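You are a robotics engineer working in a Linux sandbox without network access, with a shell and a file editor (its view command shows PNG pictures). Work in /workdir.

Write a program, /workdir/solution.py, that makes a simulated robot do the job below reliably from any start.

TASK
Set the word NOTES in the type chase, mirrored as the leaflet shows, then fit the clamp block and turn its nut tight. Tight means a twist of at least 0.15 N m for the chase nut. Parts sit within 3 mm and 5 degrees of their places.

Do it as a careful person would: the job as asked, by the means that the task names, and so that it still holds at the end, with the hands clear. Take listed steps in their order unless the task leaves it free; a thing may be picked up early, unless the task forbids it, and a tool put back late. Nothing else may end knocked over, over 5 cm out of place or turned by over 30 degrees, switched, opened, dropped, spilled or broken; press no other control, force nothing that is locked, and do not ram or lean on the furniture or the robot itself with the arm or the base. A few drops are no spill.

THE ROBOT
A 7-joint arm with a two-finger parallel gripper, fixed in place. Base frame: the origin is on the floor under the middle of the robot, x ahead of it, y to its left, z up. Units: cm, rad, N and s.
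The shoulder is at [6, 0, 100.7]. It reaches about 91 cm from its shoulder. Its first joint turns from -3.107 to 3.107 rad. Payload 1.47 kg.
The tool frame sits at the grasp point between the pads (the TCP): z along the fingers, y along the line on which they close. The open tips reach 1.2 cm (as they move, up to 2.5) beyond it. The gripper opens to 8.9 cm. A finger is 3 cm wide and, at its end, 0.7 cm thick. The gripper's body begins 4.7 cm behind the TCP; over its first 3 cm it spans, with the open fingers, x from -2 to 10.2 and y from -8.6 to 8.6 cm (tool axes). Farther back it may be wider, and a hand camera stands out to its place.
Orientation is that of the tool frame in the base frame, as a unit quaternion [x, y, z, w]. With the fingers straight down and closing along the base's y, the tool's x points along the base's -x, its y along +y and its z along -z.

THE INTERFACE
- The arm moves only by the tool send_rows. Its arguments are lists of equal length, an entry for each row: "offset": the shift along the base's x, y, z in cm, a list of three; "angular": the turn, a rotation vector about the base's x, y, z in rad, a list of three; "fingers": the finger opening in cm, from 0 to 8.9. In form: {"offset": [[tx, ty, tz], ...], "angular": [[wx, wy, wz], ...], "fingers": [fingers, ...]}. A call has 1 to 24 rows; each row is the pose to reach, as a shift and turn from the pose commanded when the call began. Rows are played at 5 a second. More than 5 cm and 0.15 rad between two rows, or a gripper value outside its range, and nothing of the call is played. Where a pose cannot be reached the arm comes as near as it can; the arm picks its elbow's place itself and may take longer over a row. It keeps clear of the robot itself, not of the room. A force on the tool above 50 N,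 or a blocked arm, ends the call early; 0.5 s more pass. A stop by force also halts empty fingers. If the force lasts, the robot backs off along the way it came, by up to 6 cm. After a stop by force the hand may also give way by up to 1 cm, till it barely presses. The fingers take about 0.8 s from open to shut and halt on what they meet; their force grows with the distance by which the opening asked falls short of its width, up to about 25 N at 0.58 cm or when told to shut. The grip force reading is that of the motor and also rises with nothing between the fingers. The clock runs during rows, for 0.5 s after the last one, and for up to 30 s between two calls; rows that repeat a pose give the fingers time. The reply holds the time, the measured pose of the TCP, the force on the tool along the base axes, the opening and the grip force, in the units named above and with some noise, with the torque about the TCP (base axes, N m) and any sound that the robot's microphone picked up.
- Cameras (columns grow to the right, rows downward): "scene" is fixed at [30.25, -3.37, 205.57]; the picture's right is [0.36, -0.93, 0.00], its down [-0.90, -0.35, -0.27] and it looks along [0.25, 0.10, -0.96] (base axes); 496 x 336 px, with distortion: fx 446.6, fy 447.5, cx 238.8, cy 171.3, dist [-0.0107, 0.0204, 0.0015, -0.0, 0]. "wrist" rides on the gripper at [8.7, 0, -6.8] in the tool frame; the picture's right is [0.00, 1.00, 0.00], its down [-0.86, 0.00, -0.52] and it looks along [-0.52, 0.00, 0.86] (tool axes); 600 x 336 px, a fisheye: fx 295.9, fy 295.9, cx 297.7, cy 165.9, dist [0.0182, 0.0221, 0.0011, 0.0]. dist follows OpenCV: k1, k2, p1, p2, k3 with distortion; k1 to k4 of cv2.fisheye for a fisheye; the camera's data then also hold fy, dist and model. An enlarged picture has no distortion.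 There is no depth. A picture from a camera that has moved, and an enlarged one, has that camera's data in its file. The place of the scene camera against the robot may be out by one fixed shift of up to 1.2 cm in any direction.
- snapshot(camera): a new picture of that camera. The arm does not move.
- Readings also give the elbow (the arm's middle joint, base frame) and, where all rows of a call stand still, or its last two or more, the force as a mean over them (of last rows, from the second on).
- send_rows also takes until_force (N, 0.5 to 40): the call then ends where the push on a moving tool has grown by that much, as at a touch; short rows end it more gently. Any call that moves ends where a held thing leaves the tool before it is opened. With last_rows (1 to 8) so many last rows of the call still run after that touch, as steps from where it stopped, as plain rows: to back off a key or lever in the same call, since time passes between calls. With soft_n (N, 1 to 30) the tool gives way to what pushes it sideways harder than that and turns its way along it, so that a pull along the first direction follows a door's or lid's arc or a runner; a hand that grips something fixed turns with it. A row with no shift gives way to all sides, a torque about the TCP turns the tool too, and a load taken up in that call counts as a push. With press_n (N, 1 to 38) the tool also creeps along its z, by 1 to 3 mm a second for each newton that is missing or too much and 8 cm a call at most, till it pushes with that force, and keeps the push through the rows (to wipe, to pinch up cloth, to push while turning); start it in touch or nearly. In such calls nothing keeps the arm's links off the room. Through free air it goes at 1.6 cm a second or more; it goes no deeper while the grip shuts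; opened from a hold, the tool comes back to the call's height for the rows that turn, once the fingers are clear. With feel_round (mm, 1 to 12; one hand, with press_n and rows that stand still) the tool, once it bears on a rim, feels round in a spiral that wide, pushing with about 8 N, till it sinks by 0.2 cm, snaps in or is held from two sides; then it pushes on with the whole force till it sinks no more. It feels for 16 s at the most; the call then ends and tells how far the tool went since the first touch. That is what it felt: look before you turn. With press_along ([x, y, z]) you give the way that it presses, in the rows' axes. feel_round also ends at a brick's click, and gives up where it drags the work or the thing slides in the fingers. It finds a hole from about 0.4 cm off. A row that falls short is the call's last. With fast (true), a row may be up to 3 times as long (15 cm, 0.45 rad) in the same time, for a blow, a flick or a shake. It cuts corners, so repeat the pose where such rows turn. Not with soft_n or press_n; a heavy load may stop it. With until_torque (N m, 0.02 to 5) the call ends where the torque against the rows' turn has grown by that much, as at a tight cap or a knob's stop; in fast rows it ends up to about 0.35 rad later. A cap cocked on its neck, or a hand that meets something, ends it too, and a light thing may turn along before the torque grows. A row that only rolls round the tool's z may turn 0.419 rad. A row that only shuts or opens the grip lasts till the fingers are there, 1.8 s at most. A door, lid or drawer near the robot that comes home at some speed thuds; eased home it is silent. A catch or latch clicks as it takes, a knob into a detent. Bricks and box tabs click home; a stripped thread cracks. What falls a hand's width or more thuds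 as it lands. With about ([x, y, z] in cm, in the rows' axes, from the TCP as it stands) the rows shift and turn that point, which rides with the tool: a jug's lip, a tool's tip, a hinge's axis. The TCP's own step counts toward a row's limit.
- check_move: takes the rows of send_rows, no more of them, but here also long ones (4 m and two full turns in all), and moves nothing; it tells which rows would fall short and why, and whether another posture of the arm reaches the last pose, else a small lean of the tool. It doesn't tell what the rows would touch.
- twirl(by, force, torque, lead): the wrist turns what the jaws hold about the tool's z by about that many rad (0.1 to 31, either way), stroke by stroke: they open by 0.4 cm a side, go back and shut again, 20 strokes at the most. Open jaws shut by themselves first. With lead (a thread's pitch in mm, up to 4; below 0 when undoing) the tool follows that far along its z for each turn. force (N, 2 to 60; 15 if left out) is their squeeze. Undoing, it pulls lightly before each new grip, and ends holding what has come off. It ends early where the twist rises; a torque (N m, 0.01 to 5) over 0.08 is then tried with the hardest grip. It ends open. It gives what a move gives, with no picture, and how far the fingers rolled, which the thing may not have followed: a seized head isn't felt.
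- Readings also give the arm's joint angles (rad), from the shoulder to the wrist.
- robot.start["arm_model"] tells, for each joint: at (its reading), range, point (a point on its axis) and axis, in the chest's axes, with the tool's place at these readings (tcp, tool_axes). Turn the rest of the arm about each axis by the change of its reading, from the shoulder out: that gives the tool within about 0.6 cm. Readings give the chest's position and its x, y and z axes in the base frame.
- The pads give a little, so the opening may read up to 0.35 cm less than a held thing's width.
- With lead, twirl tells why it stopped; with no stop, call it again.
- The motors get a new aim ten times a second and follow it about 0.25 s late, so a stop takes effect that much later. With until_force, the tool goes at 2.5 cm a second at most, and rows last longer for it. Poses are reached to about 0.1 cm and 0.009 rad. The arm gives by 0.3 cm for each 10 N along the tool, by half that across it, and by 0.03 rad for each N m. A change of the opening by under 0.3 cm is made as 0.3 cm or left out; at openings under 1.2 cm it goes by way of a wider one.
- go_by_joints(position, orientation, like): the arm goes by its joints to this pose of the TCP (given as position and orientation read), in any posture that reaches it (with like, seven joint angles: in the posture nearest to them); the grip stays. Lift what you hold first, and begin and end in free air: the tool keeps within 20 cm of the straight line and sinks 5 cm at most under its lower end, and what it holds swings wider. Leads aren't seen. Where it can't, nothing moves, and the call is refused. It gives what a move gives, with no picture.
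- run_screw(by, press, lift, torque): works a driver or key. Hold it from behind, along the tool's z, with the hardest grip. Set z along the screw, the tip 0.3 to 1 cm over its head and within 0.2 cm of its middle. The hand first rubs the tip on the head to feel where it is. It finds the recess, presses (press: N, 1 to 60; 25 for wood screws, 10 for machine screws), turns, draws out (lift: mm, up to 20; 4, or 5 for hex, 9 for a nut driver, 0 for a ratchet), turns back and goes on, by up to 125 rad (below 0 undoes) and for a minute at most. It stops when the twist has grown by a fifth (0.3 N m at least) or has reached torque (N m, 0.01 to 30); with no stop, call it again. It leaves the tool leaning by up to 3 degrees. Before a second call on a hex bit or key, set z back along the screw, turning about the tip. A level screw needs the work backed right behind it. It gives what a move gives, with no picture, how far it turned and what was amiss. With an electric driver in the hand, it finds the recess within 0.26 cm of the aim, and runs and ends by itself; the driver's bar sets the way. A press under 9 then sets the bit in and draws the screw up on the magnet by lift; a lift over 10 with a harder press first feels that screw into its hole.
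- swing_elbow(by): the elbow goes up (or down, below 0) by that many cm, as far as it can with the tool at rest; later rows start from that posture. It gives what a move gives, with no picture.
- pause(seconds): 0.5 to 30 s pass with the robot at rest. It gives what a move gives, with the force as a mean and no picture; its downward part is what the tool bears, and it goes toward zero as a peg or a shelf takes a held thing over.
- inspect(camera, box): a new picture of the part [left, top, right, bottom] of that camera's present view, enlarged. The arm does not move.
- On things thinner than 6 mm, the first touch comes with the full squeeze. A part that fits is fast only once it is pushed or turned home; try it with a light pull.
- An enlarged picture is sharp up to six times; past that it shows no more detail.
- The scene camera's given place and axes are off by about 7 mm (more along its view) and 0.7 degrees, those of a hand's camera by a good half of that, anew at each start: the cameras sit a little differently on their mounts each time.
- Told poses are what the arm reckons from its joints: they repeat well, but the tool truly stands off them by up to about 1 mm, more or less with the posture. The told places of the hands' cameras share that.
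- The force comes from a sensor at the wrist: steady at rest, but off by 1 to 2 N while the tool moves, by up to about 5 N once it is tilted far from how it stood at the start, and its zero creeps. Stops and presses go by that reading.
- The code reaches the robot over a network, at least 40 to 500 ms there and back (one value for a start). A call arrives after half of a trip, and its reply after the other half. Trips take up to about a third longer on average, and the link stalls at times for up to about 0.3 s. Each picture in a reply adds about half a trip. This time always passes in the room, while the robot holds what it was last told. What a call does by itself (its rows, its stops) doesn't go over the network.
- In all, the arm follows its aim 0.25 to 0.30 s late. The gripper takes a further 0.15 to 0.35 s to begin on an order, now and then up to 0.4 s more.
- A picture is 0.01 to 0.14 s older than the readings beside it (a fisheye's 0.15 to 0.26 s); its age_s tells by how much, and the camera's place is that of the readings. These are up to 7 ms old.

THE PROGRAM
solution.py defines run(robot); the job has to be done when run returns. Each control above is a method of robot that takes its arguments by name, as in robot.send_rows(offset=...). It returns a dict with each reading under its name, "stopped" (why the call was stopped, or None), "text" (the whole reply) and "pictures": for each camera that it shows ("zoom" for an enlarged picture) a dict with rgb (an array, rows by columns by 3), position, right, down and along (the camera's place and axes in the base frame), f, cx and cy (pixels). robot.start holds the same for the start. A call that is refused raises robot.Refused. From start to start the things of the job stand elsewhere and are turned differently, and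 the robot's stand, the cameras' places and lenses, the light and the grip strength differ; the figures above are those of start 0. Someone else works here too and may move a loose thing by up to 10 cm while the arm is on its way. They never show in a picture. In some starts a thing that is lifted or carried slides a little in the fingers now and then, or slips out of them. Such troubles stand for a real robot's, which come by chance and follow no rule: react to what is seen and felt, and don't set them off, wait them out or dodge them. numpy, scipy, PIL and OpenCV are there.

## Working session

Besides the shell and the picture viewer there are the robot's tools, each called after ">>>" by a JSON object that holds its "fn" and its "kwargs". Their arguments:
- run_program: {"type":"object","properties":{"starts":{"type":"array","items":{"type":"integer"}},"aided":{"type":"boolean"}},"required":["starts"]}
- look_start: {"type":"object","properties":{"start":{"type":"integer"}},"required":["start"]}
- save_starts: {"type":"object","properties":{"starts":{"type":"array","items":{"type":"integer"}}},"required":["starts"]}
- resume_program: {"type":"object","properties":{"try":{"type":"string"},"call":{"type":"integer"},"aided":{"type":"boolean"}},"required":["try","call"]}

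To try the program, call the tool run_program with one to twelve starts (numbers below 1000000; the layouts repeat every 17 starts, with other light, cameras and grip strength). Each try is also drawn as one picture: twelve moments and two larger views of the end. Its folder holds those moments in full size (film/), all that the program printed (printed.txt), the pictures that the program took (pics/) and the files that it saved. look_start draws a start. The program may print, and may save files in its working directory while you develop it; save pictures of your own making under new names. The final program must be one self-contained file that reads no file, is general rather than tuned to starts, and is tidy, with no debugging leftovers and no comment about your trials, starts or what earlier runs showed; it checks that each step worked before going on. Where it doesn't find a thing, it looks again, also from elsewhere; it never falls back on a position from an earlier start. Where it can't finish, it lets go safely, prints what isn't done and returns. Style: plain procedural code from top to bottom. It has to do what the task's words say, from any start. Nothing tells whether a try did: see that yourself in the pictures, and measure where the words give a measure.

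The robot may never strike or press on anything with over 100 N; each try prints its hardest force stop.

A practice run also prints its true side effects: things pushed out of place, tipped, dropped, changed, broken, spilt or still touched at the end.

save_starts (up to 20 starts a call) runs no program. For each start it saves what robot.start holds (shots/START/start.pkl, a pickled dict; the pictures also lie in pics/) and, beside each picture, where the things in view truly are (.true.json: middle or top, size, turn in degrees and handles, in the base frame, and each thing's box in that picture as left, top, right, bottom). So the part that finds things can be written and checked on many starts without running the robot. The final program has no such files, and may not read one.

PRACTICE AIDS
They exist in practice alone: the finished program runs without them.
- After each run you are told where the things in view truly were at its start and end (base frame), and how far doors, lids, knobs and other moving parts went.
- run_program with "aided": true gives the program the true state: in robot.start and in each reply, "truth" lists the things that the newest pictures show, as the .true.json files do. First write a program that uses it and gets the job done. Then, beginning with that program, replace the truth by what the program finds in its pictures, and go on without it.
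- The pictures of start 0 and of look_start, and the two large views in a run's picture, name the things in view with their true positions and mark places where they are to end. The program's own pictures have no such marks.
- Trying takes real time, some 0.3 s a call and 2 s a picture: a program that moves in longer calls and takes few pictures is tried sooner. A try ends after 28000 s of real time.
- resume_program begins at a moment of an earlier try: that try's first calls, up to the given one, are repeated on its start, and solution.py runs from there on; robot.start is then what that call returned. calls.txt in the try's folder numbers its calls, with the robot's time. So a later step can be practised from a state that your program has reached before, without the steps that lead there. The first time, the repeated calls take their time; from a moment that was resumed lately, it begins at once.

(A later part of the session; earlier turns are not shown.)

```bash
cd /workdir && cat src/a_head.py && cat src/f_work.py
```

```text
"""Sets NOTES in the type chase, fits the clamp block and tightens its nut.

Units are cm, rad and N. A pose is a 4 x 4 matrix. Every part is found in the pictures of the
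hand camera by laying the edges of a small model of it over them.

The chase's frame lies on the table under its middle, x running from the closed end to the stud.
Types and block have their x along the chase's when they sit in it, and their origin underneath.
"""
from dataclasses import dataclass
from itertools import product
from types import SimpleNamespace

import cv2
import numpy as np
from numpy.linalg import inv, norm
from scipy import ndimage
from scipy.spatial.transform import Rotation

WORD = "NOTES"

TYPE_WIDTH = dict(N=1.68, O=1.81, T=1.55, E=1.36, S=1.22, M=2.17, H=1.97)
TYPE_DEPTH, TYPE_HEIGHT, GLYPH_TOP = 1.87, 2.2, 2.3
CHANNEL_END, CHANNEL_FLOOR, CHANNEL_TOP = -7.5, 2.2, 3.4
PLATE_TOP, STUD_X, STUD_TOP = 0.8, 4.91, 2.73
BLOCK_FACE, BLOCK_HEAD, BLOCK_WIDTH, BLOCK_HEIGHT = -3.07, 1.55, 1.88, 2.98
TONGUE_TOP, HOLE_X, BLOCK_PLAY = 0.76, 1.49, 0.15
NUT_RADIUS, NUT_HEIGHT, NUT_PITCH, BOSS_RADIUS, BOSS_HEIGHT = 1.245, 1.5, 0.1, 0.75, 0.41
TRAY_FLOOR = 0.5
TIP = 2.5  # from the TCP to the finger tips at small openings
NUT_GRIP = TIP + 0.6  # the TCP over the nut's underside
PAD_CELL = 0.1
RUN_OUT = 0.03  # how far the hand strays across the chase as it comes down
WRIST_BEHIND, WRIST_ASIDE, ARM_REACH = 24.67, 7.6, 64.0
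LEAFLET_WIDTH, LEAFLET_HEIGHT, LEAFLET_LEAN, LEAFLET_ALLOWANCE = 42, 26.5, 0.35, 0.7
CELL = 0.25  # of the maps of the table
LOOKOUTS = [(0, 50), (0.45, 50), (-0.45, 50), (-0.6, 36), (0, 36), (0.6, 36), (0.9, 46), (0.25, 58),
            (-0.25, 58), (-0.9, 46)]  # bearing from the middle of the work, and distance from the shoulder
CARRY_HEIGHT = 5.6  # over the table; the types in the chase stand 4.7 high
HUB_RADIUS, HUB_HEIGHT = 52, 18  # where the arm changes its posture: from the shoulder, and over the table
TILTS = (0, 0.25, -0.25, 0.5, -0.5, 0.65, 0.8, 0.95, 1.12)  # of the hand, about the line on which it closes
TIGHT, TWIST_ENOUGH = 0.15, 0.22  # N m


class Stuck(Exception):
    """The job cannot go on."""


class Cramped(Stuck):
    """There is no room for the fingers round a part."""


class Slipped(Exception):
    """The part has left the fingers."""


# ---------------------------------------------------------------- geometry

def frame(place=(0, 0, 0), turn=(0, 0, 0)):
    pose = np.eye(4)
    pose[:3, :3] = Rotation.from_rotvec(turn).as_matrix()
    pose[:3, 3] = place
    return pose


def flat(place, yaw):
    return frame(place, (0, 0, yaw))


def apply(pose, points):
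    return np.asarray(points, float) @ pose[:3, :3].T + pose[:3, 3]


def turn_of(pose):
    return Rotation.from_matrix(pose[:3, :3]).as_rotvec()


def first(entry):
    return entry[0]


def wrap(angle):
    return (angle + np.pi) % (2 * np.pi) - np.pi


def yaw_of(pose):
    """The heading of a part or of the hand, read from its y axis."""
    return np.arctan2(-pose[0, 1], pose[1, 1])


def hand_at(place, yaw, tilt=0.0):
    """The hand pointing down; a tilt above zero makes its camera look down more steeply."""
    return flat(place, yaw) @ frame(turn=(0, np.pi + tilt, 0))


def shifted(pose, shift):
    return frame(shift) @ pose


def leaned(pose, pivot, turn):
    return frame(pivot, turn) @ frame(-np.asarray(pivot)) @ pose


def gap(a, b):
    """The distance and the angle between two poses."""
    return norm(a[:3, 3] - b[:3, 3]), norm(turn_of(inv(a) @ b))


def mean_pose(poses, weights=None):
    turns = [turn_of(pose @ inv(poses[0])) for pose in poses]
    mean = frame(turn=np.average(turns, 0, weights)) @ poses[0]
    mean[:3, 3] = np.average([pose[:3, 3] for pose in poses], 0, weights)
    return mean


def unit(vector):
    return vector / (norm(vector) + 1e-12)


def lean_of(pose):
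    """How far a pose's z axis is from the vertical, up or down."""
    return np.arccos(min(abs(pose[2, 2]), 1))


def lattice(box, spacing):
    lines = [np.linspace(low, high, int((high - low) / spacing) + 2) for low, high in zip(box[0::2], box[1::2])]
    return np.stack(np.meshgrid(*lines), -1).reshape(-1, 3)


def corners(box):
    return np.array([(x, y, z) for x in box[0:2] for y in box[2:4] for z in box[4:6]], float)


UP = np.array([0.0, 0.0, 1.0])
MOUNT = frame((8.655, 0, -6.648), (0, -0.5434, 0)) @ flat((0, 0, 0), np.pi / 2)
NUDGES = [frame(step[:3], step[3:]) for step in 1e-3 * np.eye(6)]



# ---------------------------------------------------------------- taking a part and putting it down

def between_pads(part, in_hand):
    """A part's pose in the hand once the pads have squared it up and centred it."""
    if part is NUT:
        in_hand = in_hand @ flat((0, 0, 0), np.arctan2(-in_hand[1, 0], in_hand[1, 1]))
    across = max([*in_hand[:3, :3].T, *-in_hand[:3, :3].T], key=lambda axis: axis[1])
    middle = apply(in_hand, part.middle)
    return shifted(leaned(in_hand, middle, np.cross(across, (0, 1, 0))), (0, -middle[1], 0))


def best_rest(part, in_hand, tip_room):
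    """How a part held like this is best put down: the turns that it then still needs, and that way to lie."""
    for turns, rest in RESTS[part]:
        hand = rest @ inv(in_hand)
        if hand[2, 2] < -0.39 and abs(hand[2, 1]) < 0.2 and apply(hand, HAND_CORNERS)[:, 2].min() > tip_room:
            return turns, rest
    return np.inf, max((rest for _, rest in RESTS[part]), key=lambda rest: -(rest @ inv(in_hand))[2, 2])


def seating_grips(job, part, pose):
    """Poses of the hand, each with the part's width, in which it can take the part straight to its seat."""
    chase = job.places[CHASE]
    if part is NUT:
        yaws = yaw_of(chase) + np.array(sorted(np.arange(-3, 3.1, 0.25), key=abs))
        hands = [hand_at(apply(pose, (0, 0, NUT_GRIP)), yaw) for yaw in yaws]
    else:
        place = (part.boxes[0][0] + 1.75, 0, TIP + (1.4 if part is BLOCK else 1.3))
        hands = [pose @ hand_at(place, yaw) for yaw in (0, np.pi)]
        hands = [hand for hand in hands if possible(job, chase @ SEATS[part] @ inv(pose) @ hand, 2, part, 0.02)]
    return [(hand, 2 * part.boxes[0][3] + (0.28 if part is NUT else 0)) for hand in
            (within_reach(job, hand) for hand in hands) if lean_of(hand) < 0.065 and upright(pose)]


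def other_grips(job, part, pose):
    """Every other way to take the part by two opposite faces, those first that help most to stand it up."""
    low, high = np.array(part.boxes[0][0::2]), np.array(part.boxes[0][1::2])
    shifts = [frame((aside, 0, depth - TIP))
              for aside, depth in product(np.arange(-2.1, 2.2, 0.3), np.arange(-0.9, 1.1, 0.15))]
    middle, floor, grips = apply(pose, part.middle), lowest(part, pose), []
    if part is NUT:
        sides = [(pose @ flat((0, 0, 0), spin), 1) for spin in np.arange(16) * np.pi / 16]
    else:
        sides = [(pose, axis) for axis in range(3)]
    for (spun, axis), sign, tilt in product(sides, (1, -1), TILTS):
        x, y, z = sign * spun[:3, axis]
        if abs(z) > (0.2 if part is NUT else 0.6):
            continue
        centred = hand_at(middle, np.arctan2(-x, y)) @ frame(turn=(-np.arcsin(z), 0, 0)) @ frame(turn=(0, tilt, 0))
        for hand in centred @ shifts if stretch(job, centred) < ARM_REACH + 3 else ():
            pad = apply(inv(spun) @ hand, PAD)
            touched = pad[((pad > low) & (pad < high)).all(1)]
            area, tip_room = len(touched) * PAD_CELL ** 2, 0.1
            if part is NUT:  # pads that lie to one side of its middle would squeeze it out
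                area, tip_room = area - abs(np.sign(touched[:, 0]).sum()) * PAD_CELL ** 2, -0.4
            if area > 0.2 and apply(hand, HAND_CORNERS)[:, 2].min() > floor + 0.25:
                cost = (20 * best_rest(part, inv(hand) @ spun, tip_room)[0] + 2 / min(area, 2) + 0.7 * abs(tilt)
                        + 3 * abs(z) + norm(touched.mean(0) - part.middle))
                grips.append((cost, hand, high[axis] - low[axis] + (0.28 if part is NUT else 0)))
    return [grip[1:] for grip in sorted(grips, key=first) if grip[0] < np.inf]


def rough_grips(job, part, pose):
    """Ways to take a part that lies askew from above, by whatever edges it turns to the pads; the deepest first."""
    middle, solid = apply(pose, part.middle), apply(pose, corners(part.boxes[0]))
    yaws = [np.arctan2(-x, y) + turn for x, y, z in pose[:3, :3].T if abs(z) < 0.9 for turn in (0, np.pi)]
    hands = [within_reach(job, hand_at(middle + (TIP - depth) * UP, yaw) @ frame((aside, 0, 0)))
             for depth, aside, yaw in product(np.arange(0.9, -0.5, -0.15), (0, -0.6, 0.6, -1.2, 1.2), yaws)]
    return [(hand, np.ptp(apply(inv(hand), solid)[:, 1])) for hand in hands]


def plan_grip(job, part):
    """The pose of the hand and the opening for taking the part, with as much room as there is."""
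    for find_grips, margins in ((seating_grips, (0.15, 0.04)), (other_grips, (0.15, 0.04, -0.3, -0.7)),
                                (rough_grips, (0.04,))):
        for margin, (hand, width) in product(margins, find_grips(job, part, job.places[part])):
            opening = width + (1.1 if margin > 0.1 else 0.5)
            if possible(job, hand, opening, margin=margin):
                return hand, opening
    raise Cramped("there is no room to take the " + part.name)


def look_closely(job, part):
    """Checks that the part is where it was seen, and fixes its pose."""
    pose, others = job.places[part], [(other, was) for other, was in things(job, part) if other is not TRAY]
    middle = apply(pose, part.middle)
    picture = take_picture(job, around(part, pose, 1.4))
    if part in TYPES.values() and upright(pose):
        guesses = [guess for rival in loose(job, TYPES.values()) for guess in turned(rival, pose, middle, 4)]
    else:
        guesses = [(part, leaned(pose, middle, yaw * UP)) for yaw in (0, -0.04, 0.04, -0.08, 0.08)]
    share, found, seen = best_fit(guesses, picture, 0.8, 0.07, others)
    if part is NUT:
        flipped = seen @ leaned(np.eye(4), NUT.middle, (np.pi, 0, 0))
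        seen = slide([(BORE, seen), (BORE, flipped)], picture, 0.04, 0.04)[0][1]
        _, share, seen = judge(NUT, seen, [picture], others)
    if found is not part or share < 0.68:
        return False
    level = job.table + TRAY_FLOOR * (abs(apply(inv(job.places[TRAY]), middle)[:2]) < (10.5, 7)).all()
    if gap(seen, at_level(picture, part, seen, level))[0] < 0.35:
        seen = at_level(picture, part, seen, level)
    if part in TWO_WAY_TYPES:
        seen = min(seen, seen @ flat((0, 0, 0), np.pi), key=lambda way: gap(way, job.last_turned)[1])
    job.places[part] = job.last_turned = seen
    return True


def look_in_hand(job, picture=None):
    """Sees how the part lies between the fingers. Tells whether that could be made out."""
    part = job.held
    if picture is None:
        picture = take_picture(job, around(part, job.hand @ job.in_hand, 1.4))
    hand, expected = picture.hand, picture.hand @ job.in_hand
    along_part = abs(job.in_hand[:3, :3].T)
    slack = np.r_[along_part @ (0.1, 0.1, 0.002), along_part @ (0.05, 0.001, 0.05)]
    fits, pads = [(0.0, *fit(part, expected, picture, slack))], apply(hand, (0, 0, TIP - 0.4))
    for turns in ((-0.05, 0, 0.05), np.arange(-0.6, 0.61, 0.05)):
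        guesses = [(part, leaned(expected, pads, turn * hand[:3, 1])) for turn in turns]
        for _, guess in slide(guesses, picture, 1.2, 0.06, axes=hand[:3, :3].T[::2])[:3]:
            share, pose = fit(part, guess, picture, (0.2, 0.2, 0.2, 0.06, 0.06, 0.06))
            distance, angle = gap(pose, expected)
            fits.append((0.04 + 0.1 * min(distance + 3 * angle, 2), share, pose))
    _, share, pose = max(fits, key=lambda found: found[1] - found[0])
    if share > 0.6:
        job.in_hand = inv(hand) @ pose
        picture.held = [(part, pose)]
    return share > 0.6


def pick_up(job, part):
    """Checks the part's place from close by and lifts it. Tells whether it is in the hand."""
    planned, opening = plan_grip(job, part)
    job.opening = opening + 1
    hovers = [within_reach(job, shifted(planned, height * UP)) for height in (2.6, 4, 6)]
    if not travel(job, next((hover for hover in hovers if possible(job, hover, job.opening, margin=0.6)), hovers[-1])):
        return False
    if not look_closely(job, part):
        print("The", part.name, "is not where it was seen.")
        lose(job, part)
        return False
    hand, opening = plan_grip(job, part)
    job.opening = opening
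    if gap(planned, hand)[1] > 0.3 and not travel(job, within_reach(job, shifted(hand, 2.6 * UP))):
        return False
    move(job, within_reach(job, shifted(hand, (job.aim[2, 3] - hand[2, 3]) * UP)))
    if not move(job, hand, 0.4, until_force=4):
        if not job.reply["stopped"]:
            job.out_of_reach.append(hand)
        elif gap(job.hand, hand)[0] < 0.35:
            rise(job, 0.15)
    if gap(job.hand, hand)[0] < 0.5:
        set_fingers(job, 0)
    if not (job.opening == 0 and job.width > 0.9):
        print("The fingers did not get the", part.name + ".")
        set_fingers(job, opening)
        rise(job, 4)
        lose(job, part)
        return False
    job.held, job.in_hand = part, between_pads(part, inv(job.hand) @ job.places.pop(part))
    job.sure.pop(part)
    rise(job, 2.5)
    return True


def let_go(job):
    job.held = None
    set_fingers(job, job.width + 1.0)


def free_spots(job):
    """Places on the bare table with room round them and in easy reach, best first."""
    places = job.ground[::8, ::8].reshape(-1, 3) * (1, 1, 0) + job.table * UP
    clearance = np.min([norm((places - pose[:3, 3])[:, :2], axis=1) - part.radius for part, pose in things(job)], 0)
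    off_reach = (abs(norm(places[:, :2] - job.shoulder[:2], axis=1) - 50) - 6).clip(0)
    way = norm(places[:, :2] - job.hand[:2, 3], axis=1)
    merit = clearance.clip(max=13) + table_margin(job, places).clip(max=12) - 0.5 * off_reach - 0.15 * way
    fit_for_use = (clearance > 4) & (table_margin(job, places) > 4)
    return places[fit_for_use][np.argsort(-merit[fit_for_use])]


def places_to_put(job, part):
    """Poses on the bare table, as upright as this grip allows; first those that leave room for the next grip."""
    rest = best_rest(part, job.in_hand, -0.7 if part is NUT else -0.3)[1]
    axis = (rest @ inv(job.in_hand))[:3, 1] if abs(rest[2, 2]) > 0.95 else np.cross(rest[:3, 2], UP)
    poses = [flat(spot, bearing(job, spot) - np.arctan2(axis[1], axis[0]) + flip) @ rest
             for spot, flip in product(free_spots(job), (0, np.pi))]
    if poses and not upright(rest):
        grips = [(inv(poses[0]) @ hand, width + 1.1) for hand, width in other_grips(job, part, poses[0])[:6]]
        poses[:200] = sorted(poses[:200], key=lambda pose: (
            not any(possible(job, pose @ grip, opening, margin=0.15) for grip, opening in grips)))
    return poses


def put_down(job):
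    """Puts the part on the bare table, to take it anew from there."""
    part, tried = job.held, []
    for pose in places_to_put(job, part):
        hand = pose @ inv(job.in_hand)
        if len(tried) == 3 or any(gap(pose, other)[0] < 8 for other in tried):
            continue
        if possible(job, shifted(hand, 2 * UP), job.width + 1, margin=1):
            tried.append(pose)
            if travel(job, shifted(hand, 1.0 * UP)):
                move(job, shifted(hand, -0.8 * UP), 0.15, until_force=3)
            if job.reply["stopped"] and gap(job.hand, hand)[0] < 1.5:
                note_place(job, part, pose, 1)
                job.last_turned = pose
                let_go(job)
                rise(job, 2.5)
                return
    raise Stuck("there is no free place for the " + part.name)


# ---------------------------------------------------------------- putting it into the chase

def nut_heading(job):
    """The hand's heading along the chase that leaves the last joint more room to turn."""
    chase = job.places[CHASE]
    return min(yaw_of(chase) + np.array([0, np.pi]), key=lambda yaw: (
        abs(last_joint(job, hand_at(chase[:3, 3], yaw))) + 0.8 * (1 - np.cos(yaw - yaw_of(chase)))))


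def seat_pose(job, x, y, z):
    """The pose of the hand that holds the part this far from its seat."""
    seat = job.places[CHASE] @ SEATS[job.held] @ frame((x, y, z))
    hand = seat @ inv(job.in_hand)
    return leaned(hand, seat[:3, 3], (nut_heading(job) - yaw_of(hand)) * UP) if job.held is NUT else hand


def can_seat(job):
    """Whether the part lies in the hand so that it can be let go at its seat, or just short of it."""
    hand = seat_pose(job, 0.1, 0, 0.2)
    return hand[2, 2] < -0.985 and possible(job, hand, job.width, margin=0.02)


def from_seat(job):
    """Where the part in the hand is, along the chase's axes and from its seat."""
    return (inv(job.places[CHASE] @ SEATS[job.held]) @ job.hand @ job.in_hand)[:3, 3]


def chase_in_picture(job, picture):
    """Checks that the chase is where it was, and trims its pose to this view."""
    chase = job.places[CHASE]
    others = [(part, pose) for part, pose in things(job, CHASE) if part is not TRAY] + picture.held
    slid = slide([(CHASE, chase)], picture, 0.6, 0.06, others)[0][1]
    share, seen = max((fit(CHASE, start, picture, (0.05, 0.1, 0.003, 0, 0, 0.005), others) for start in (chase, slid)),
                      key=first)
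    if share > 0.55:
        job.places[CHASE] = seen
    return share > 0.55


def hover_over_seat(job, lead):
    """Brings the part over its seat and sees it and the chase in one picture. Tells whether all is fit to go on."""
    for _ in range(3):
        seat = job.places[CHASE] @ SEATS[job.held]
        if not travel(job, seat_pose(job, lead, 0, carry_height(job) - seat[2, 3])):
            return False
        picture = take_picture(job, apply(seat, corners((-4.5, 4, -3.2, 3.2, -1, 5.5))))
        if not look_in_hand(job, picture):
            return False
        if chase_in_picture(job, picture):
            return can_seat(job)
        print("The chase is not where it was seen.")
        lose(job, CHASE)
        measure_chase(job)
    return False


def push_home(job):
    """Slides the part along the chase until it meets the closed end or the type before it."""
    rise(job, 0.06)
    for _ in range(3):
        move(job, shifted(job.aim, -(from_seat(job)[0] + 0.45) * job.places[CHASE][:3, 0]), 0.06, until_force=2.5)
        if from_seat(job)[0] < 0.12:
            break


def feel_for_word(job):
    """Brings the block's face against the last type, which tells how the block lies in the hand along the chase."""
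    touched = not move(job, shifted(job.aim, -1.4 * job.places[CHASE][:3, 0]), 0.06, until_force=2.5)
    error = from_seat(job)[0]
    if touched and abs(error) < 0.4:
        job.in_hand = job.in_hand @ frame((-error, 0, 0))


def insert(job):
    """Lowers the part onto its seat, trying round it where it does not go in. Tells whether it got there."""
    part = job.held
    if part in TYPES.values():
        lead, mouth, deep_enough = 0.3, CHANNEL_TOP, 0.5
        offsets = [(0.3, y) for y in (0, -0.1, 0.1, -0.2, 0.2)] + [(0.9, y) for y in (0, -0.12, 0.12)]
    else:
        lead, mouth, deep_enough = (0.0, STUD_TOP, 0.3) if part is NUT else (0.85, STUD_TOP, 0.7)
        offsets = np.array(sorted(product(0.11 * np.arange(-2, 3), repeat=2), key=norm)[:21])
    if not hover_over_seat(job, lead):
        return False
    start, above = from_seat(job)[2], mouth + 0.55 - SEATS[part][2, 3]
    if not move(job, seat_pose(job, lead, 0, above), 0.3, until_force=4):
        above = from_seat(job)[2] + 0.3
        rise(job, 0.3)
    job.aim = job.hand  # the rows that follow then make up for what the arm falls short
    if part is BLOCK:
        feel_for_word(job)
        offsets += (BLOCK_PLAY, 0)
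    for x, y in np.add(offsets, (0, -RUN_OUT)):
        move(job, seat_pose(job, x, y, above), 0.3)
        move(job, seat_pose(job, x, y, -0.6), 0.12, until_force=4)
        if from_seat(job)[2] < deep_enough:
            if part is not NUT:
                push_home(job)
            return True
        rise(job, above - from_seat(job)[2])
    rise(job, start - above)
    return False


def off_seat(part, offset):
    """Whether a part that lies off its seat by this much is out of place."""
    turn = 0 if part is NUT else abs(wrap(yaw_of(offset) * 2) / 2 if part in TWO_WAY_TYPES else yaw_of(offset))
    return norm(offset[:2, 3]) > 0.25 or abs(offset[2, 3]) > 0.45 or turn > 0.06 or not upright(offset)


def seen_at_seat(job, part, seat, picture):
    """The part's pose if the picture shows it at this seat of the chase, else None."""
    others = [(other, pose) for other, pose in things(job, part) if other is not TRAY]
    pose = slide([(part, job.places[CHASE] @ seat)], picture, 0.5, 0.06, others)[0][1]
    share, pose = fit(part, pose, picture, (0.2, 0.2, 0.02, 0, 0, 0 if part is NUT else 0.05), others)
    return pose if share > 0.55 and not off_seat(part, inv(job.places[CHASE] @ seat) @ pose) else None


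def look_again(job, part):
    """Looks for a part that does not show at its seat, first there and from all sides."""
    place = apply(job.places[CHASE] @ SEATS[part], part.middle)
    lose(job, part)
    examine(job, part, place)
    if part not in job.sure:
        job.hints[part] = [place]


def leave_at_seat(job):
    """Lets go of the part and checks that it has stayed at its seat."""
    part, job.last_turned = job.held, job.places[CHASE]
    let_go(job)
    rise(job, 3.0)
    picture = take_picture(job, around(part, job.places[CHASE] @ SEATS[part], 2.5))
    chase_in_picture(job, picture)
    pose = seen_at_seat(job, part, SEATS[part], picture)
    if pose is None:
        look_again(job, part)
    else:
        note_place(job, part, pose, 1)


def set_part(job, part):
    """Gets one part to its seat, wherever and however it lies."""
    job.last_turned, second_looks = job.places[TRAY], 2
    for _ in range(24):
        try:
            if CHASE not in job.sure:
                measure_chase(job)
            search(job, part)
            if not off_seat(part, inv(job.places[CHASE] @ SEATS[part]) @ job.places[part]):
                job.seated[part] = inv(job.places[CHASE]) @ job.places.pop(part)
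                return
            if not pick_up(job, part):
                continue
            if not (look_in_hand(job) and can_seat(job)):
                put_down(job)
            elif insert(job):
                leave_at_seat(job)
            else:
                print("The", part.name, "did not go in; it is taken anew.")
                put_down(job)
                measure_chase(job)
        except Slipped:
            print("The", part.name, "has slipped out of the fingers.")
            set_fingers(job, 3)
            lose(job, part)
        except Cramped:
            if not second_looks:
                raise
            second_looks -= 1
            lose(job, part)
    raise Stuck("the " + part.name + " would not go in")


def misplaced(job):
    """The parts that have been set but that a new look at the chase does not show at their seats."""
    measure_chase(job)
    chase = job.places[CHASE]
    pictures = side_views(job, around(CHASE, chase, 1.0), yaw_of(chase) + np.array([0, 3.1, 0.8, -0.8]), 2)
    return [part for part, seat in job.seated.items()
            if all(seen_at_seat(job, part, seat, picture) is None for picture in pictures)]


def set_word(job):
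    """Sets the types from the closed end of the chase on, and sets anew any that a look at the row finds amiss."""
    for _ in range(3):
        for part in SEATS:
            if part in TYPES.values() and part not in job.seated:
                set_part(job, part)
        amiss = misplaced(job)
        if not amiss:
            return
        for part in amiss:
            del job.seated[part]
            look_again(job, part)
    raise Stuck("the types do not stay in their places")


# ---------------------------------------------------------------- the nut

def on_nut(nut, roll, further=0.0):
    """The pose of the hand round the nut, rolled clockwise and as far down as the nut has been turned."""
    return nut.top @ frame((0, 0, NUT_PITCH * min((nut.turned + further) / (2 * np.pi), 7)), (0, 0, roll))


def free_roll(job, nut, sign):
    """How far the hand can roll this way round the nut."""
    rolls = sign * np.arange(0, 1.6, 0.04)
    blocked = [not possible(job, shifted(on_nut(nut, roll), -0.6 * UP), 3.0, NUT, 0.05) for roll in rolls[1:]]
    return rolls[(blocked + [True]).index(True)]


def roll_back(job, nut):
    """Opens the fingers and rolls back by a whole number of the nut's eight flats."""
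    nut.roll -= (nut.roll - nut.first) // (np.pi / 4) * (np.pi / 4)
    set_fingers(job, 3.0)
    move(job, on_nut(nut, nut.roll))


def roll_on(job, nut, roll, **feel):
    """Turns the nut on until the hand has this roll. Tells whether it got there."""
    arrived = play(job, path(job, job.aim, on_nut(nut, roll, roll - nut.roll)), **feel)
    reached = wrap(yaw_of(nut.top) - yaw_of(job.aim))
    nut.roll, nut.turned = reached, nut.turned + reached - nut.roll
    return arrived


def grip_nut(job):
    set_fingers(job, 0)
    if job.width < 2:
        raise Stuck("the nut has come off the stud")


def tighten(job, nut):
    """Turns on in short rolls until the twist is ample or pries the fingers open. Gives the greatest twist."""
    roll_back(job, nut)
    at_rest, twist = job.reply["moment"][2], 0.0
    grip_nut(job)
    across_flats = job.width
    while twist < TWIST_ENOUGH and job.width < across_flats + 0.09 and nut.roll + 0.19 < nut.last:
        if not roll_on(job, nut, nut.roll + 0.19):
            break
        twist, across_flats = max(twist, job.reply["moment"][2] - at_rest), min(across_flats, job.width)
    return twist


def turn_nut_tight(job):
    """Runs the nut down in strokes and tightens it. Gives the twist that it took."""
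    stud = job.places[CHASE] @ flat((*job.seated[NUT][:2, 3], SEATS[NUT][2, 3]), 0)
    nut = SimpleNamespace(top=hand_at(apply(stud, (0, 0, NUT_GRIP)), nut_heading(job)), roll=0.0, turned=0.0)
    nut.first, nut.last = free_roll(job, nut, -1), free_roll(job, nut, 1)
    job.opening, twist, tightenings = 3.4, 0.0, 0
    if not (travel(job, shifted(nut.top, 3 * UP)) and move(job, nut.top, 0.4, until_force=4)):
        raise Stuck("the fingers cannot get round the nut")
    while nut.turned < 10 * 2 * np.pi and twist < TIGHT + 0.04 and tightenings < 4:
        roll_back(job, nut)
        grip_nut(job)
        if not roll_on(job, nut, nut.last, until_torque=0.1):
            twist, tightenings = max(twist, tighten(job, nut)), tightenings + 1
    let_go(job)
    rise(job, 4)
    job.seated[NUT] = frame((STUD_X, 0, SEATS[BLOCK][2, 3] + TONGUE_TOP))
    return twist


# ---------------------------------------------------------------- the job

def stand_clear(job):
    """Puts down what is still in the hand and lifts the hand away from the work."""
    try:
        if job.held:
            put_down(job)
    except (Stuck, Slipped, job.robot.Refused):
        move(job, shifted(job.aim, (job.table - job.aim[2, 3]) * UP), 0.5, until_force=3)
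    if job.opening == 0:
        let_go(job)
    rise(job, max(job.table + 20 - job.aim[2, 3], 0))


def begin(robot):
    job = SimpleNamespace(robot=robot, opening=8.9, held=None, in_hand=None, places={}, sure={}, hints={}, seated={},
                          lens=as_picture(robot.start["pictures"]["wrist"]), correction=np.eye(4), lookouts=0,
                          shoulder=np.add(robot.start["chest position"], robot.start["arm_model"]["point"][1]),
                          leaflet=None, leaflet_half=np.inf, paper=False, wood=False, out_of_reach=[])
    note(job, robot.start)
    job.aim = job.hand
    job.table = job.shoulder[2] - 25
    eye, along = (np.array(robot.start["pictures"]["scene"][key]) for key in ("position", "along"))
    job.middle = (eye + along * (job.table - eye[2]) / along[2])[:2]
    return job


def run(robot):
    job, twist = begin(robot), 0.0
    try:
        look_around(job)
        set_word(job)
        set_part(job, BLOCK)
        set_part(job, NUT)
        twist = turn_nut_tight(job)
        for part in misplaced(job):
            del job.seated[part]
    except (Stuck, Slipped, robot.Refused) as trouble:
        print("Stopped:", trouble)
    stand_clear(job)
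    left = [f"the {part.name} is not in its place" for part in SEATS if part not in job.seated]
    if twist < TIGHT:
        left.append("the nut is not tight")
    print("Not done: " + "; ".join(left) if left else f"{WORD} is set and clamped; the nut took {twist:.2f} N m.")
```

```bash
cd /workdir && cat src/d_motion.py && cat dev/force.py dev/trace.py && ls runs | tail -30
```

```text
# ---------------------------------------------------------------- moving

def note(job, reply):
    job.reply = reply
    job.hand = frame(reply["position"], Rotation.from_quat(reply["orientation"]).as_rotvec())
    job.width = reply["grip_width"]


def outward(job, place):
    """The level direction from the shoulder to a place."""
    return unit(np.array([*(place[:2] - job.shoulder[:2]), 0]))


def bearing(job, place):
    return np.arctan2(*outward(job, place)[1::-1])


def last_joint(job, hand):
    """About where the arm's last joint stands at this pose; it cannot pass half a turn."""
    return wrap(bearing(job, hand[:3, 3]) - yaw_of(hand) - np.pi)


def stretch(job, hand):
    """How far from the shoulder the wrist has to be for this pose of the hand."""
    away = apply(inv(hand), job.shoulder) + (0, 0, WRIST_BEHIND)
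    return np.hypot(norm(away[:2]) - WRIST_ASIDE, away[2])


def within_reach(job, hand):
    """The pose, leaned outward about the finger tips as far as the arm needs to get there."""
    pivot = apply(hand, (0, 0, TIP))
    for lean in np.arange(0, 1.0, 0.01):
        pose = leaned(hand, pivot, lean * np.cross(outward(job, pivot), UP))
        if stretch(job, pose) < ARM_REACH:
            break
    return pose


def things(job, but=None):
    """Every part whose place is known, with its pose."""
    poses = {**job.places, **{part: job.places[CHASE] @ seat for part, seat in job.seated.items()}}
    return [(part, pose) for part, pose in poses.items() if part is not but]


def leaflet_room(job, points):
    """How far the points stay from the leaflet and from the space behind it."""
    if job.leaflet is None:
        return np.inf
    depth, side, height = apply(inv(job.leaflet), points).T
    before = height * np.sin(LEAFLET_LEAN) - depth * np.cos(LEAFLET_LEAN)
    return np.max([before, abs(side) - job.leaflet_half, height - LEAFLET_HEIGHT], 0).min() - LEAFLET_ALLOWANCE


def room(job, points, but=None):
    """How far the points stay from the table and from the nearest part."""
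    low, least = points[points[:, 2] < job.table + 8], points[:, 2].min() - job.table
    for part, pose in things(job, but) if len(low) else ():
        local, boxes = apply(inv(pose), low)[:, None], np.array(part.boxes)
        least = min(least, norm(np.maximum(boxes[:, 0::2] - local, local - boxes[:, 1::2]).clip(0), axis=2).min())
    return least


def possible(job, hand, opening, but=None, margin=0.1):
    """Whether the arm can take this pose with the hand and the wrist clear of everything.

    A margin below zero uses up some of the allowance round the leaflet, and nothing else.
    """
    pointing_out = hand[:3, 2] @ outward(job, hand[:3, 3])
    wrist_height = apply(hand, (0, 0, -WRIST_BEHIND))[2] - job.table - WRIST_ASIDE * max(pointing_out, 0)
    if not (stretch(job, hand) < ARM_REACH + 0.3 and abs(last_joint(job, hand)) < 2.85
            and pointing_out > -0.45 and wrist_height > 11
            and not any(np.less(gap(hand, missed), (7, 0.2)).all() for missed in job.out_of_reach)):
        return False
    points = apply(hand, hand_points(opening))
    return leaflet_room(job, points) > margin and room(job, points, but) > max(margin, 0.02)


def path(job, start, goal, step=3.0):
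    """Poses on the straight way to the goal, the hand turning the way round that its last joint allows."""
    turn = wrap(yaw_of(goal) - yaw_of(start))
    if abs(turn) > 0.3:
        swing = wrap(bearing(job, goal[:3, 3]) - bearing(job, start[:3, 3]))
        turn = swing + last_joint(job, start) - last_joint(job, goal)
    lean = turn_of(inv(start) @ flat((0, 0, 0), -turn) @ goal)
    shift = goal[:3, 3] - start[:3, 3]
    count = int(max(1, np.ceil(norm(shift) / step), np.ceil((abs(turn) + norm(lean)) / 0.14)))
    return [shifted(leaned(start, start[:3, 3], s * turn * UP) @ frame(turn=s * lean), s * shift)
            for s in np.arange(1, count + 1) / count]


def check_hold(job, hand_before):
    """Raises Slipped if the part is gone from the fingers, with hints at where it may have fallen."""
    told = "left the tool" in (job.reply["stopped"] or "")
    if job.held and (told or job.width < 0.9):
        hands = [job.hand] if told or gap(job.hand, hand_before)[0] < 6 else [hand_before, job.hand]
        job.hints[job.held] = [apply(hand @ job.in_hand, job.held.middle) for hand in hands]
        job.held, job.last_turned = None, job.hand @ job.in_hand
        raise Slipped


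def play(job, poses, **feel):
    """Sends the poses as rows. Tells whether the hand got to the last one."""
    for sent in range(0, len(poses), 24):
        rows, before = poses[sent:sent + 24], job.hand
        note(job, job.robot.send_rows(offset=[(row[:3, 3] - job.aim[:3, 3]).tolist() for row in rows],
                                      angular=[turn_of(row @ inv(job.aim)).tolist() for row in rows],
                                      fingers=[float(job.opening)] * len(rows), **feel))
        distance, angle = gap(rows[-1], job.hand)
        arrived = not job.reply["stopped"] and distance < 0.5 and angle < 0.04
        job.aim = rows[-1] if arrived else job.hand
        check_hold(job, before)
        if not arrived:
            return False
    return True


def move(job, goal, step=3.0, **feel):
    return play(job, path(job, job.aim, goal, step) + [goal] * 2, **feel)


def rise(job, height):
    return move(job, within_reach(job, shifted(job.aim, height * UP)), 1.0)


def set_fingers(job, opening):
    job.opening = opening
    play(job, [job.aim] * 3)


def tidy_elbow(job):
    """Swings the elbow back up if it has wandered to one side."""
    wrist = apply(job.hand, (0, 0, -WRIST_BEHIND))
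    if abs(np.cross(outward(job, wrist), UP) @ (job.reply["elbow"] - job.shoulder)) > 7:
        note(job, job.robot.swing_elbow(by=25))


def wrist_flipped(job):
    """Whether the forearm has rolled over, so that it hangs lower than the hand's pose would have it."""
    return abs(job.reply["joint angles"][4]) > 1.6


def carry_height(job):
    tops = [apply(pose, corners(box))[:, 2].max() for part, pose in things(job) for box in part.boxes]
    return max([job.table + CARRY_HEIGHT - 0.8] + tops) + 0.8


def wide_swing(start, goal):
    """Whether the straight way between these poses would swing a leaning hand so far that the wrist could flip."""
    return max(lean_of(start), lean_of(goal)) > 0.7 and gap(start, goal)[1] > 0.5


def way_over(job, goal):
    """Poses that lead over everything on the table and round the leaflet to a place above the goal."""
    points = hand_points(max(job.opening, job.width))
    if job.held:
        points = np.vstack([points, apply(job.in_hand, job.held.points[::10])])
    height, ends, radii = carry_height(job), (job.aim, goal), (np.inf, 74, 66, 58, 50, 42)
    if job.held and wide_swing(*ends):
        ends, radii = [hand_at(hand[:3, 3], yaw_of(hand)) for hand in ends], radii[2:]

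    def raised(hand, radius=np.inf):
        lift = max(0, height - apply(hand, points)[:, 2].min())
        beyond = max(0, norm(hand[:2, 3] - job.shoulder[:2]) - radius)
        return within_reach(job, shifted(hand, lift * UP - beyond * outward(job, hand[:3, 3])))

    def way_within(radius):
        stops = [job.aim, raised(job.aim), *(raised(hand, radius) for hand in ends), raised(goal)]
        legs = [path(job, a, b) for a, b in zip(stops, stops[1:]) if sum(gap(a, b)) > 0.02]
        return [pose for leg in legs for pose in leg] + stops[-1:] * 2

    return max(map(way_within, radii),
               key=lambda way: min(-0.3, *(leaflet_room(job, apply(pose, points)) for pose in way)))


def glide(job, goal):
    """Goes to the goal in the posture that the arm has. Tells whether it got there."""
    if not play(job, way_over(job, goal)):
        return False
    tidy_elbow(job)
    if wrist_flipped(job) and not is_high(job, goal):
        return False
    return gap(job.aim, goal)[0] < 0.05 or move(job, goal, 0.8, until_force=6)


def is_high(job, hand):
    return hand[2, 3] > job.table + HUB_HEIGHT - 2


def hub(job, hand):
    """The pose in free air, high over the near part of the table, from which the arm goes out to this one."""
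    beyond = norm(hand[:2, 3] - job.shoulder[:2]) - HUB_RADIUS
    if is_high(job, hand):
        return shifted(hand, -max(beyond, 0) * outward(job, hand[:3, 3]))
    place = hand[:3, 3] - beyond * outward(job, hand[:3, 3])
    return hand_at((*place[:2], job.table + HUB_HEIGHT), yaw_of(hand))


def go_by_joints(job, goal):
    """Goes through free air to the goal, in the posture with the elbow up, if the arm can."""
    before, like = job.hand, [bearing(job, goal[:3, 3]), 0, 0, 1.9, 0, 1, last_joint(job, goal)]
    try:
        note(job, job.robot.go_by_joints(position=goal[:3, 3].tolist(), like=like,
                                         orientation=Rotation.from_matrix(goal[:3, :3]).as_quat().tolist()))
    except job.robot.Refused:
        return
    job.aim = job.hand if job.reply["stopped"] else goal
    check_hold(job, before)


def travel(job, goal):
    """Goes to the goal. Tells whether it got there.

    The empty hand goes up to take a new posture wherever the arm could roll over. A part is kept
    low over the table, unless the arm cannot get to the goal that way.
    """
    _, arm_lean, arm_roll = job.reply["joint angles"][:3]
    could_roll_over = wide_swing(job.aim, goal) or arm_lean < 0.1 or abs(arm_roll) > 0.9
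    for new_posture in (is_high(job, goal) or (could_roll_over and not job.held), True):
        if new_posture:
            glide(job, hub(job, job.aim))
            if is_high(job, job.hand):
                go_by_joints(job, hub(job, goal))
        if glide(job, goal):
            return True
        if job.reply["stopped"]:
            return False
    job.out_of_reach.append(goal)
    return False


# ---------------------------------------------------------------- looking

def take_picture(job, points=None):
    """A picture of the hand camera, enlarged on the points if any are given."""
    if points is None:
        data = job.robot.snapshot(camera="wrist")["pictures"]["wrist"]
    else:
        job.lens.eye = job.hand @ MOUNT @ job.correction
        pixels, size = project(job.lens, points), np.array(job.lens.tone.shape[1::-1])
        low = np.floor(pixels.min(0)).clip(0, size - 30)
        high = np.ceil(pixels.max(0)).clip(low + 30, size)
        data = job.robot.inspect(camera="wrist", box=[int(v) for v in (*low, *high)])["pictures"]["zoom"]
    picture = as_picture(data, job.correction)
    picture.shades = [(finger_boxes(job.width, 0.15) + [(-3, 4.2, -7, 7, -12, -4.7)], picture.hand)]
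    if job.held:
        picture.held = [(job.held, picture.hand @ job.in_hand)]
    return picture


def around(part, pose, margin):
    """The corners of a box round a part."""
    return apply(pose, corners(np.stack([part.points.min(0) - margin, part.points.max(0) + margin], 1).ravel()))


def side_views(job, points, yaws, count):
    """Close pictures of the points, with the hand at the first of these headings that the arm can take."""
    pictures = []
    for yaw in yaws:
        hand = hand_at((0, 0, 0), yaw)
        hand = within_reach(job, shifted(hand, points.mean(0) - apply(hand @ MOUNT, (0, 0, 20))))
        if len(pictures) < count and possible(job, hand, job.opening) and travel(job, hand):
            pictures.append(take_picture(job, points))
    return pictures


def calibrate(job):
    """Finds how the hand camera sits on its mount from where it sees the fingers. Tells whether it could."""
    set_fingers(job, 4.5)
    fingers = finger_model(job.width)
    picture = take_picture(job, apply(job.hand, corners((-1.8, 1.8, -3.5, 3.5, -1, 2.7))))
    picture.shades = []
    nominal = picture.hand @ frame((0, 0, tip_of(job.width)))
    guesses = [(fingers, nominal @ frame((0, 0, z))) for z in (-0.6, -0.3, 0, 0.3, 0.6)]
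    seen = slide(guesses, picture, 0.9, 0.06, axes=nominal[:3, :2].T)[0][1]
    share, seen = fit(fingers, seen, picture, (1, 1, 1, 0.02, 0, 0.02), (), (0.15, 0.1, 0.07, 0.05, 0.035, 0.035))
    job.correction = inv(picture.told) @ nominal @ inv(seen) @ picture.eye
    set_fingers(job, 8.9)
    return share > 0.85

import traceback
class _Rb(_Rb):
    def __getattr__(s, n):
        f = super().__getattr__(n)
        if n in ('start', 'Refused'): return f
        def g(**k):
            r = f(**k); st = r.get('stopped') if isinstance(r, dict) else None
            F = norm(r.get('wrist_force', [0])) if isinstance(r, dict) else 0
            if (st and 'asked' not in st) or F > 12: _log('FORCE', n, st, r['wrist_force'], r['position'], r['grip_width'], [x.name for x in traceback.extract_stack() if x.name not in ('g', 'play')][-5:])
            return r
        return g


# ---- dev tracing
import pickle, time as _time
np.set_printoptions(precision=2, suppress=True, linewidth=200)
_T = []; _J = [None]; _P = []; _S = []
def _log(*a): _T.append('%6.1f ' % (_J[0].reply['t'] if _J[0] else 0) + ' '.join(str(x) for x in a))
def _ps(p): return '%s %s' % (p[:3, 3], np.degrees(turn_of(p)).round(1))
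def _wrap(name, after):
    f = globals()[name]
    def g(*a, **k):
        r = f(*a, **k)
        try: after(r, *a, **k)
        except Exception as e: _log('trace error', name, e)
        return r
    globals()[name] = g
def _set(r, *a): _J[0] = r
_wrap('begin', _set)
def _pic(r, *a, **k):
    r.n = len(_P); d = {k: v for k, v in vars(r).items() if k not in ('tone', 'held', 'explained')}; d['held'] = []
    d['heldname'] = [(p.name, q) for p, q in r.held]; d['things'] = [(p.name, q) for p, q in things(_J[0])]; d['table'] = _J[0].table; d['leaflet'] = _J[0].leaflet, getattr(_J[0], 'leaflet_half', 0); d['t'] = _J[0].reply['t']; _P.append(d)
_wrap('take_picture', _pic)
_wrap('best_fit', lambda r, g, pic, *a, **k: _log('  best_fit p%d %s %.2f' % (pic.n, r[1].name, r[0]), _ps(r[2])))
_wrap('any_way_up', lambda r, job, part, place, ways, pics: _log('  ANYWAY', [p.n for p in pics], part.name, place, '%.2f' % r[0], 'mid', apply(r[1], part.middle), 'up', r[1][2, :3], 'z', r[1][:3, 2]))
_play0 = play
def play(job, poses, **k):
    try: r = _play0(job, poses, **k)
    except Slipped: _log('SLIP', job.reply['stopped'], job.width, job.hints.values()); raise
    if not r and not (k and 'asked' in str(job.reply['stopped'])): _log('  PLAY short', job.reply['stopped'], np.round(gap(poses[-1], job.hand), 2), job.reply['wrist_force'], job.reply['joint angles'])
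    extra = job.reply['text'].split('chest axes')[-1].split('\n')[1:]
    extra = [e for e in extra if 'asked' not in e and 'so far' not in e]
    if extra: _log('  TEXT', extra)
    return r
_te = tidy_elbow
def tidy_elbow(job):
    a = job.reply; _te(job)
    if job.reply is not a: _log('  ELBOW', a['joint angles'], a['elbow'], '->', job.reply['joint angles'], job.reply['elbow'], np.round(gap(job.aim, job.hand), 2))
_wrap('calibrate', lambda r, job: _log('cal', r, _ps(job.correction)))
_wrap('measure_chase', lambda r, job: _log('chase', _ps(job.places[CHASE]), 'cal', _ps(job.correction)))
_wrap('find_tray', lambda r, job, p: _log('tray', _ps(job.places[TRAY])))
_wrap('plan_grip', lambda r, job, part: lean_of(r[0]) > .01 and _log('  GRIP', part.name, 'lean %.2f' % lean_of(r[0]), 'roll %.2f' % r[0][2, 1], r[1]))
_wrap('pick_up', lambda r, job, part: _log('pick', part.name, r, job.width))
_wrap('insert', lambda r, job: _log('insert', r, job.held and (inv(job.places[CHASE] @ SEATS[job.held]) @ job.hand @ job.in_hand)[:3, 3]))
_wrap('put_down', lambda r, job: _log('PUT DOWN', job.hand[:3, 3], 'lean %.2f' % lean_of(job.hand), job.reply['joint angles']))
_wrap('set_part', lambda r, job, part: _log('seated', part.name, _ps(inv(SEATS[part]) @ job.seated[part])))
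_wrap('can_seat', lambda r, job: r or _log('CANNOT SEAT %.2f' % lean_of(seat_pose(job, 0, 0, 0)), room(job, apply(seat_pose(job, .1, 0, .2), hand_points(job.width)))))
_rise = rise
def rise(job, h):
    if job.held and 0.07 < h < 2 and CHASE in job.places and norm(from_seat(job)) < 4: _log('  RETRY', from_seat(job))
    return _rise(job, h)
_ffw = feel_for_word
def feel_for_word(job):
    a = job.in_hand; _ffw(job); _log('  felt', (inv(a) @ job.in_hand)[:3, 3], job.reply['wrist_force'])
_wrap('roll_on', lambda r, job, nut, roll, **k: k or _S.append('%.2f/%.2f' % (job.reply['moment'][2], job.width)))
def _tg(r, job, nut): _log('twist %.3f turns %.2f' % (r, nut.turned / 6.283), *_S); del _S[:]
_wrap('tighten', _tg)
_wrap('misplaced', lambda r, job: _log('MISPLACED' if r else 'all there', [p.name for p in r]))
_wrap('go_by_joints', lambda r, job, g: _log('  joints', job.reply['joint angles']) if gap(g, job.hand)[0] < .5 else _log('  JOINTS FAILED', job.reply['joint angles'], _ps(job.hand), _ps(g), _R[-1:]))
_wrap('travel', lambda r, job, g: r or _log('TRAVEL FAILED', _ps(g), job.reply['stopped']))
_sas = seen_at_seat
def seen_at_seat(job, part, seat, pic):
    del _last[:]; r = _sas(job, part, seat, pic); _log('  seat' if r is not None else '  NOT AT SEAT', 'p%d' % pic.n, part.name, np.round(_last, 2), r is not None and _ps(inv(job.places[CHASE] @ SEATS[part]) @ r)); return r
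_fit = fit; _last = []
def fit(part, pose, picture, slack, *a, **k):
    r = _fit(part, pose, picture, slack, *a, **k); _last.append(r[0]); return r
_cip = chase_in_picture
def chase_in_picture(job, picture):
    c = job.places[CHASE]; del _last[:]; r = _cip(job, picture); _log('  chase p%d' % picture.n, np.round(_last, 2), _ps(inv(c) @ job.places[CHASE])); return r
_lih = look_in_hand
def look_in_hand(job, *a):
    h = job.in_hand; del _last[:]; r = _lih(job, *a); d = inv(h) @ job.in_hand
    _log('  %s p%d' % ('SLID' if gap(h, job.in_hand)[0] > .2 or not r else 'hand', len(_P) - 1), np.round(_last, 2), _ps(d), job.width); return r
_run = run; _R = []
class _Rb:
    def __init__(s, r): s.r = r
    def __getattr__(s, n):
        f = getattr(s.r, n)
        if n in ('start', 'Refused'): return f
        def g(**k):
            try: return f(**k)
            except s.r.Refused as e: _R.append(str(e)[:160]); raise
        return g
def run(robot):
    robot = _Rb(robot)
    t0 = _time.time()
    try: _run(robot)
    finally:
        open('trace.txt', 'w').write('\n'.join(_T) + '\nreal %.0f s\n' % (_time.time() - t0)); pickle.dump(_P, open('pics.pkl', 'wb'))

_gl = glide
def glide(job, goal):
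    h = job.held; w = h and wide_swing(job.aim, goal); a = job.reply['joint angles']; r = _gl(job, goal)
    if h and (w or not r or a[1] < .1 or abs(a[2]) > .9): _log('CARRY', h.name, 'wide' if w else '', r, np.round(a, 1), '->', np.round(job.reply['joint angles'], 1))
    return r
_wo = way_over
def way_over(job, goal):
    r = _wo(job, goal)
    if job.held:
        m = table_margin(job, np.array([p[:3, 3] for p in r])).min(); z = max(p[2, 3] for p in r) - job.table
        if m < 4 or z > 13: _log('EXPOSED', job.held.name, 'margin %.1f height %.1f' % (m, z))
    return r

_wrap('rough_grips', lambda r, job, part, pose: _log('ROUGH', part.name, len(r)))
039_start112
039_start113
039_start116
040_start11
040_start13
040_start14
040_start2
040_start4
040_start7
041_start13
042_start13
043_start127
043_start128
043_start129
043_start130
043_start131
043_start132
043_start133
043_start134
043_start135
044_start119
044_start120
044_start121
044_start122
044_start123
044_start124
044_start125
044_start126
045_start119
046_start119
```

```bash
cd /workdir && sed -n 1,120p src/b_models.py
```

```text
# ---------------------------------------------------------------- models of the parts

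@dataclass(eq=False)
class Part:
    name: str
    boxes: list  # its solid, each box as x, y and z from and to; the fingers take it by the first
    middle: np.ndarray  # of the first box
    points: np.ndarray  # on its edges
    tangent: np.ndarray
    facing: np.ndarray
    bright: np.ndarray
    radius: float


def edge(start, end, facing, facing_too=None, bright=(0, 0, 0), spacing=0.1):
    """Points along an edge, each with its tangent, the two faces that show it and its bright side."""
    start, end = np.array(start, float), np.array(end, float)
    count = max(1, round(norm(end - start) / spacing))
    points = start + (np.arange(count)[:, None] + 0.5) / count * (end - start)
    rest = np.r_[(end - start) / norm(end - start), facing,
                 facing if facing_too is None else facing_too, bright]
    return np.hstack([points, np.tile(rest, (count, 1))])


def box_edges(box, bevel, spacing=0.1):
    middle = corners(box).mean(0)
    half = corners(box).max(0) - middle
    sides = [sign * axis for axis in np.eye(3) for sign in (-1, 1)]
    edges = []
    for face in sides:
        for side in sides:
            if face @ side == 0:
                at = middle + face * half + side * (half - bevel)
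                along = np.cross(face, side) * (half - bevel)
                edges.append(edge(at - along, at + along, face, face + side, spacing=spacing))
    return edges


def loop_edges(loop, z, bright=0, facing=(0, 0, 1), spacing=0.1):
    """The edges of a closed level outline; bright is 1 if its left side is the brighter one."""
    return [edge((*a, z), (*b, z), facing, None, bright * np.array([a[1] - b[1], b[0] - a[0], 0]), spacing)
            for a, b in zip(loop, np.roll(loop, -1, axis=0))]


def arc(middle, radii, start=0, end=360, count=37):
    angles = np.radians(np.linspace(start, end, count))
    return np.array(middle) + np.stack([np.cos(angles), np.sin(angles)], 1) * radii


def circle(x, radius, count=24):
    return arc((x, 0), radius / np.cos(np.pi / count), count=count + 1)[:-1]


def model(name, boxes, edges):
    rows = np.vstack(edges)
    return Part(name, boxes, corners(boxes[0]).mean(0), rows[:, 0:3], rows[:, 3:6], rows[:, 6:12].reshape(-1, 2, 3),
                rows[:, 12:15], norm(rows[:, 0:2], axis=1).max())


def glyph_strokes(letter):
    """The middle lines of a letter as its type shows it, that is mirrored."""
    bow = arc((0, 0.319), (0.378, 0.319), 150, -72)
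    return dict(
        N=[[(-0.6, -0.75), (-0.6, 0.75)], [(0.6, -0.75), (0.6, 0.75)], [(-0.54, -0.64), (0.54, 0.64)]],
        O=[arc((0, 0), (0.675, 0.6375), 0, 380, 77)],
        T=[[(-0.635, 0.6375), (0.635, 0.6375)], [(0, -0.75), (0, 0.75)]],
        E=[[(0.44, -0.75), (0.44, 0.75)], [(-0.55, 0.6375), (0.5, 0.6375)], [(-0.37, 0), (0.5, 0)],
           [(-0.55, -0.6375), (0.5, -0.6375)]],
        S=[np.vstack([bow, -bow[::-1]])],
        M=[[(-0.85, -0.75), (-0.85, 0.75)], [(0.85, -0.75), (0.85, 0.75)],
           [(-0.77, 0.64), (0.04, -0.36)], [(0.77, 0.64), (-0.04, -0.36)]],
        H=[[(-0.75, -0.75), (-0.75, 0.75)], [(0.75, -0.75), (0.75, 0.75)], [(-0.75, 0), (0.75, 0)]],
    )[letter]


def glyph_mask(letter):
    """The glyph at 400 px a cm, columns along x and rows along y."""
    mask = np.zeros((1204, 1204), np.uint8)
    for stroke in map(np.array, glyph_strokes(letter)):
        along = np.gradient(stroke, axis=0)
        across = along[:, ::-1] * (1, -1) / norm(along, axis=1)[:, None] * 0.1115
        for k in range(len(stroke) - 1):
            piece = np.vstack([(stroke + across)[k:k + 2], (stroke - across)[k:k + 2][::-1]])
            cv2.fillConvexPoly(mask, np.round(piece * 400 + 601.5).astype(np.int32), 255)
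    return mask


def type_model(letter):
    half = TYPE_WIDTH[letter] / 2
    body = (-half, half, -TYPE_DEPTH / 2, TYPE_DEPTH / 2, 0, TYPE_HEIGHT)
    mask = glyph_mask(letter)
    edges = box_edges(body, 0.02, 0.14)
    for contour in cv2.findContours(mask, cv2.RETR_LIST, cv2.CHAIN_APPROX_NONE)[0]:
        loop = (cv2.approxPolyDP(contour, 1.5, True)[:, 0] - 601.5) / 400
        edges += loop_edges(loop, GLYPH_TOP, -1, spacing=0.07)
    return model("type " + letter, [body], edges)


def chase_model():
    boxes = [(-8.5, 8.5, -3, 3, 0, PLATE_TOP), (-8.5, 0.1, -2, 2, PLATE_TOP, CHANNEL_FLOOR),
             (-8.5, 0.1, 1, 2, CHANNEL_FLOOR, CHANNEL_TOP), (-8.5, 0.1, -2, -1, CHANNEL_FLOOR, CHANNEL_TOP),
             (-8.5, CHANNEL_END, -1, 1, CHANNEL_FLOOR, CHANNEL_TOP),
             (2.2, 3.6, 1.04, 1.66, PLATE_TOP, 1.38), (2.2, 3.6, -1.66, -1.04, PLATE_TOP, 1.38)]
    edges = [e for box in boxes for e in box_edges(box, 0.07, 0.2) if e[:, 2].max() > box[4] + 0.1]
    edges += loop_edges(circle(STUD_X, 0.19, 12), STUD_TOP)
    return model("chase", boxes + [(STUD_X - 0.3, STUD_X + 0.3, -0.3, 0.3, 0, STUD_TOP)], edges)


def tray_model():
    rims = [(-11, 11, 7, 7.5, 0, 1.1), (-11, 11, -7.5, -7, 0, 1.1), (-11, -10.5, -7.5, 7.5, 0, 1.1),
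            (10.5, 11, -7.5, 7.5, 0, 1.1)]
    edges = [e for rim in rims for e in box_edges(rim, 0.03, 0.3) if e[:, 2].min() > 1]
    return model("tray", [(-11, 11, -7.5, 7.5, 0, TRAY_FLOOR)] + rims, edges)


def block_model():
    half = BLOCK_WIDTH / 2
    head = (BLOCK_FACE, BLOCK_FACE + BLOCK_HEAD, -half, half, 0, BLOCK_HEIGHT)
    tongue = (BLOCK_FACE + 0.1, -BLOCK_FACE, -half, half, 0, TONGUE_TOP)
```

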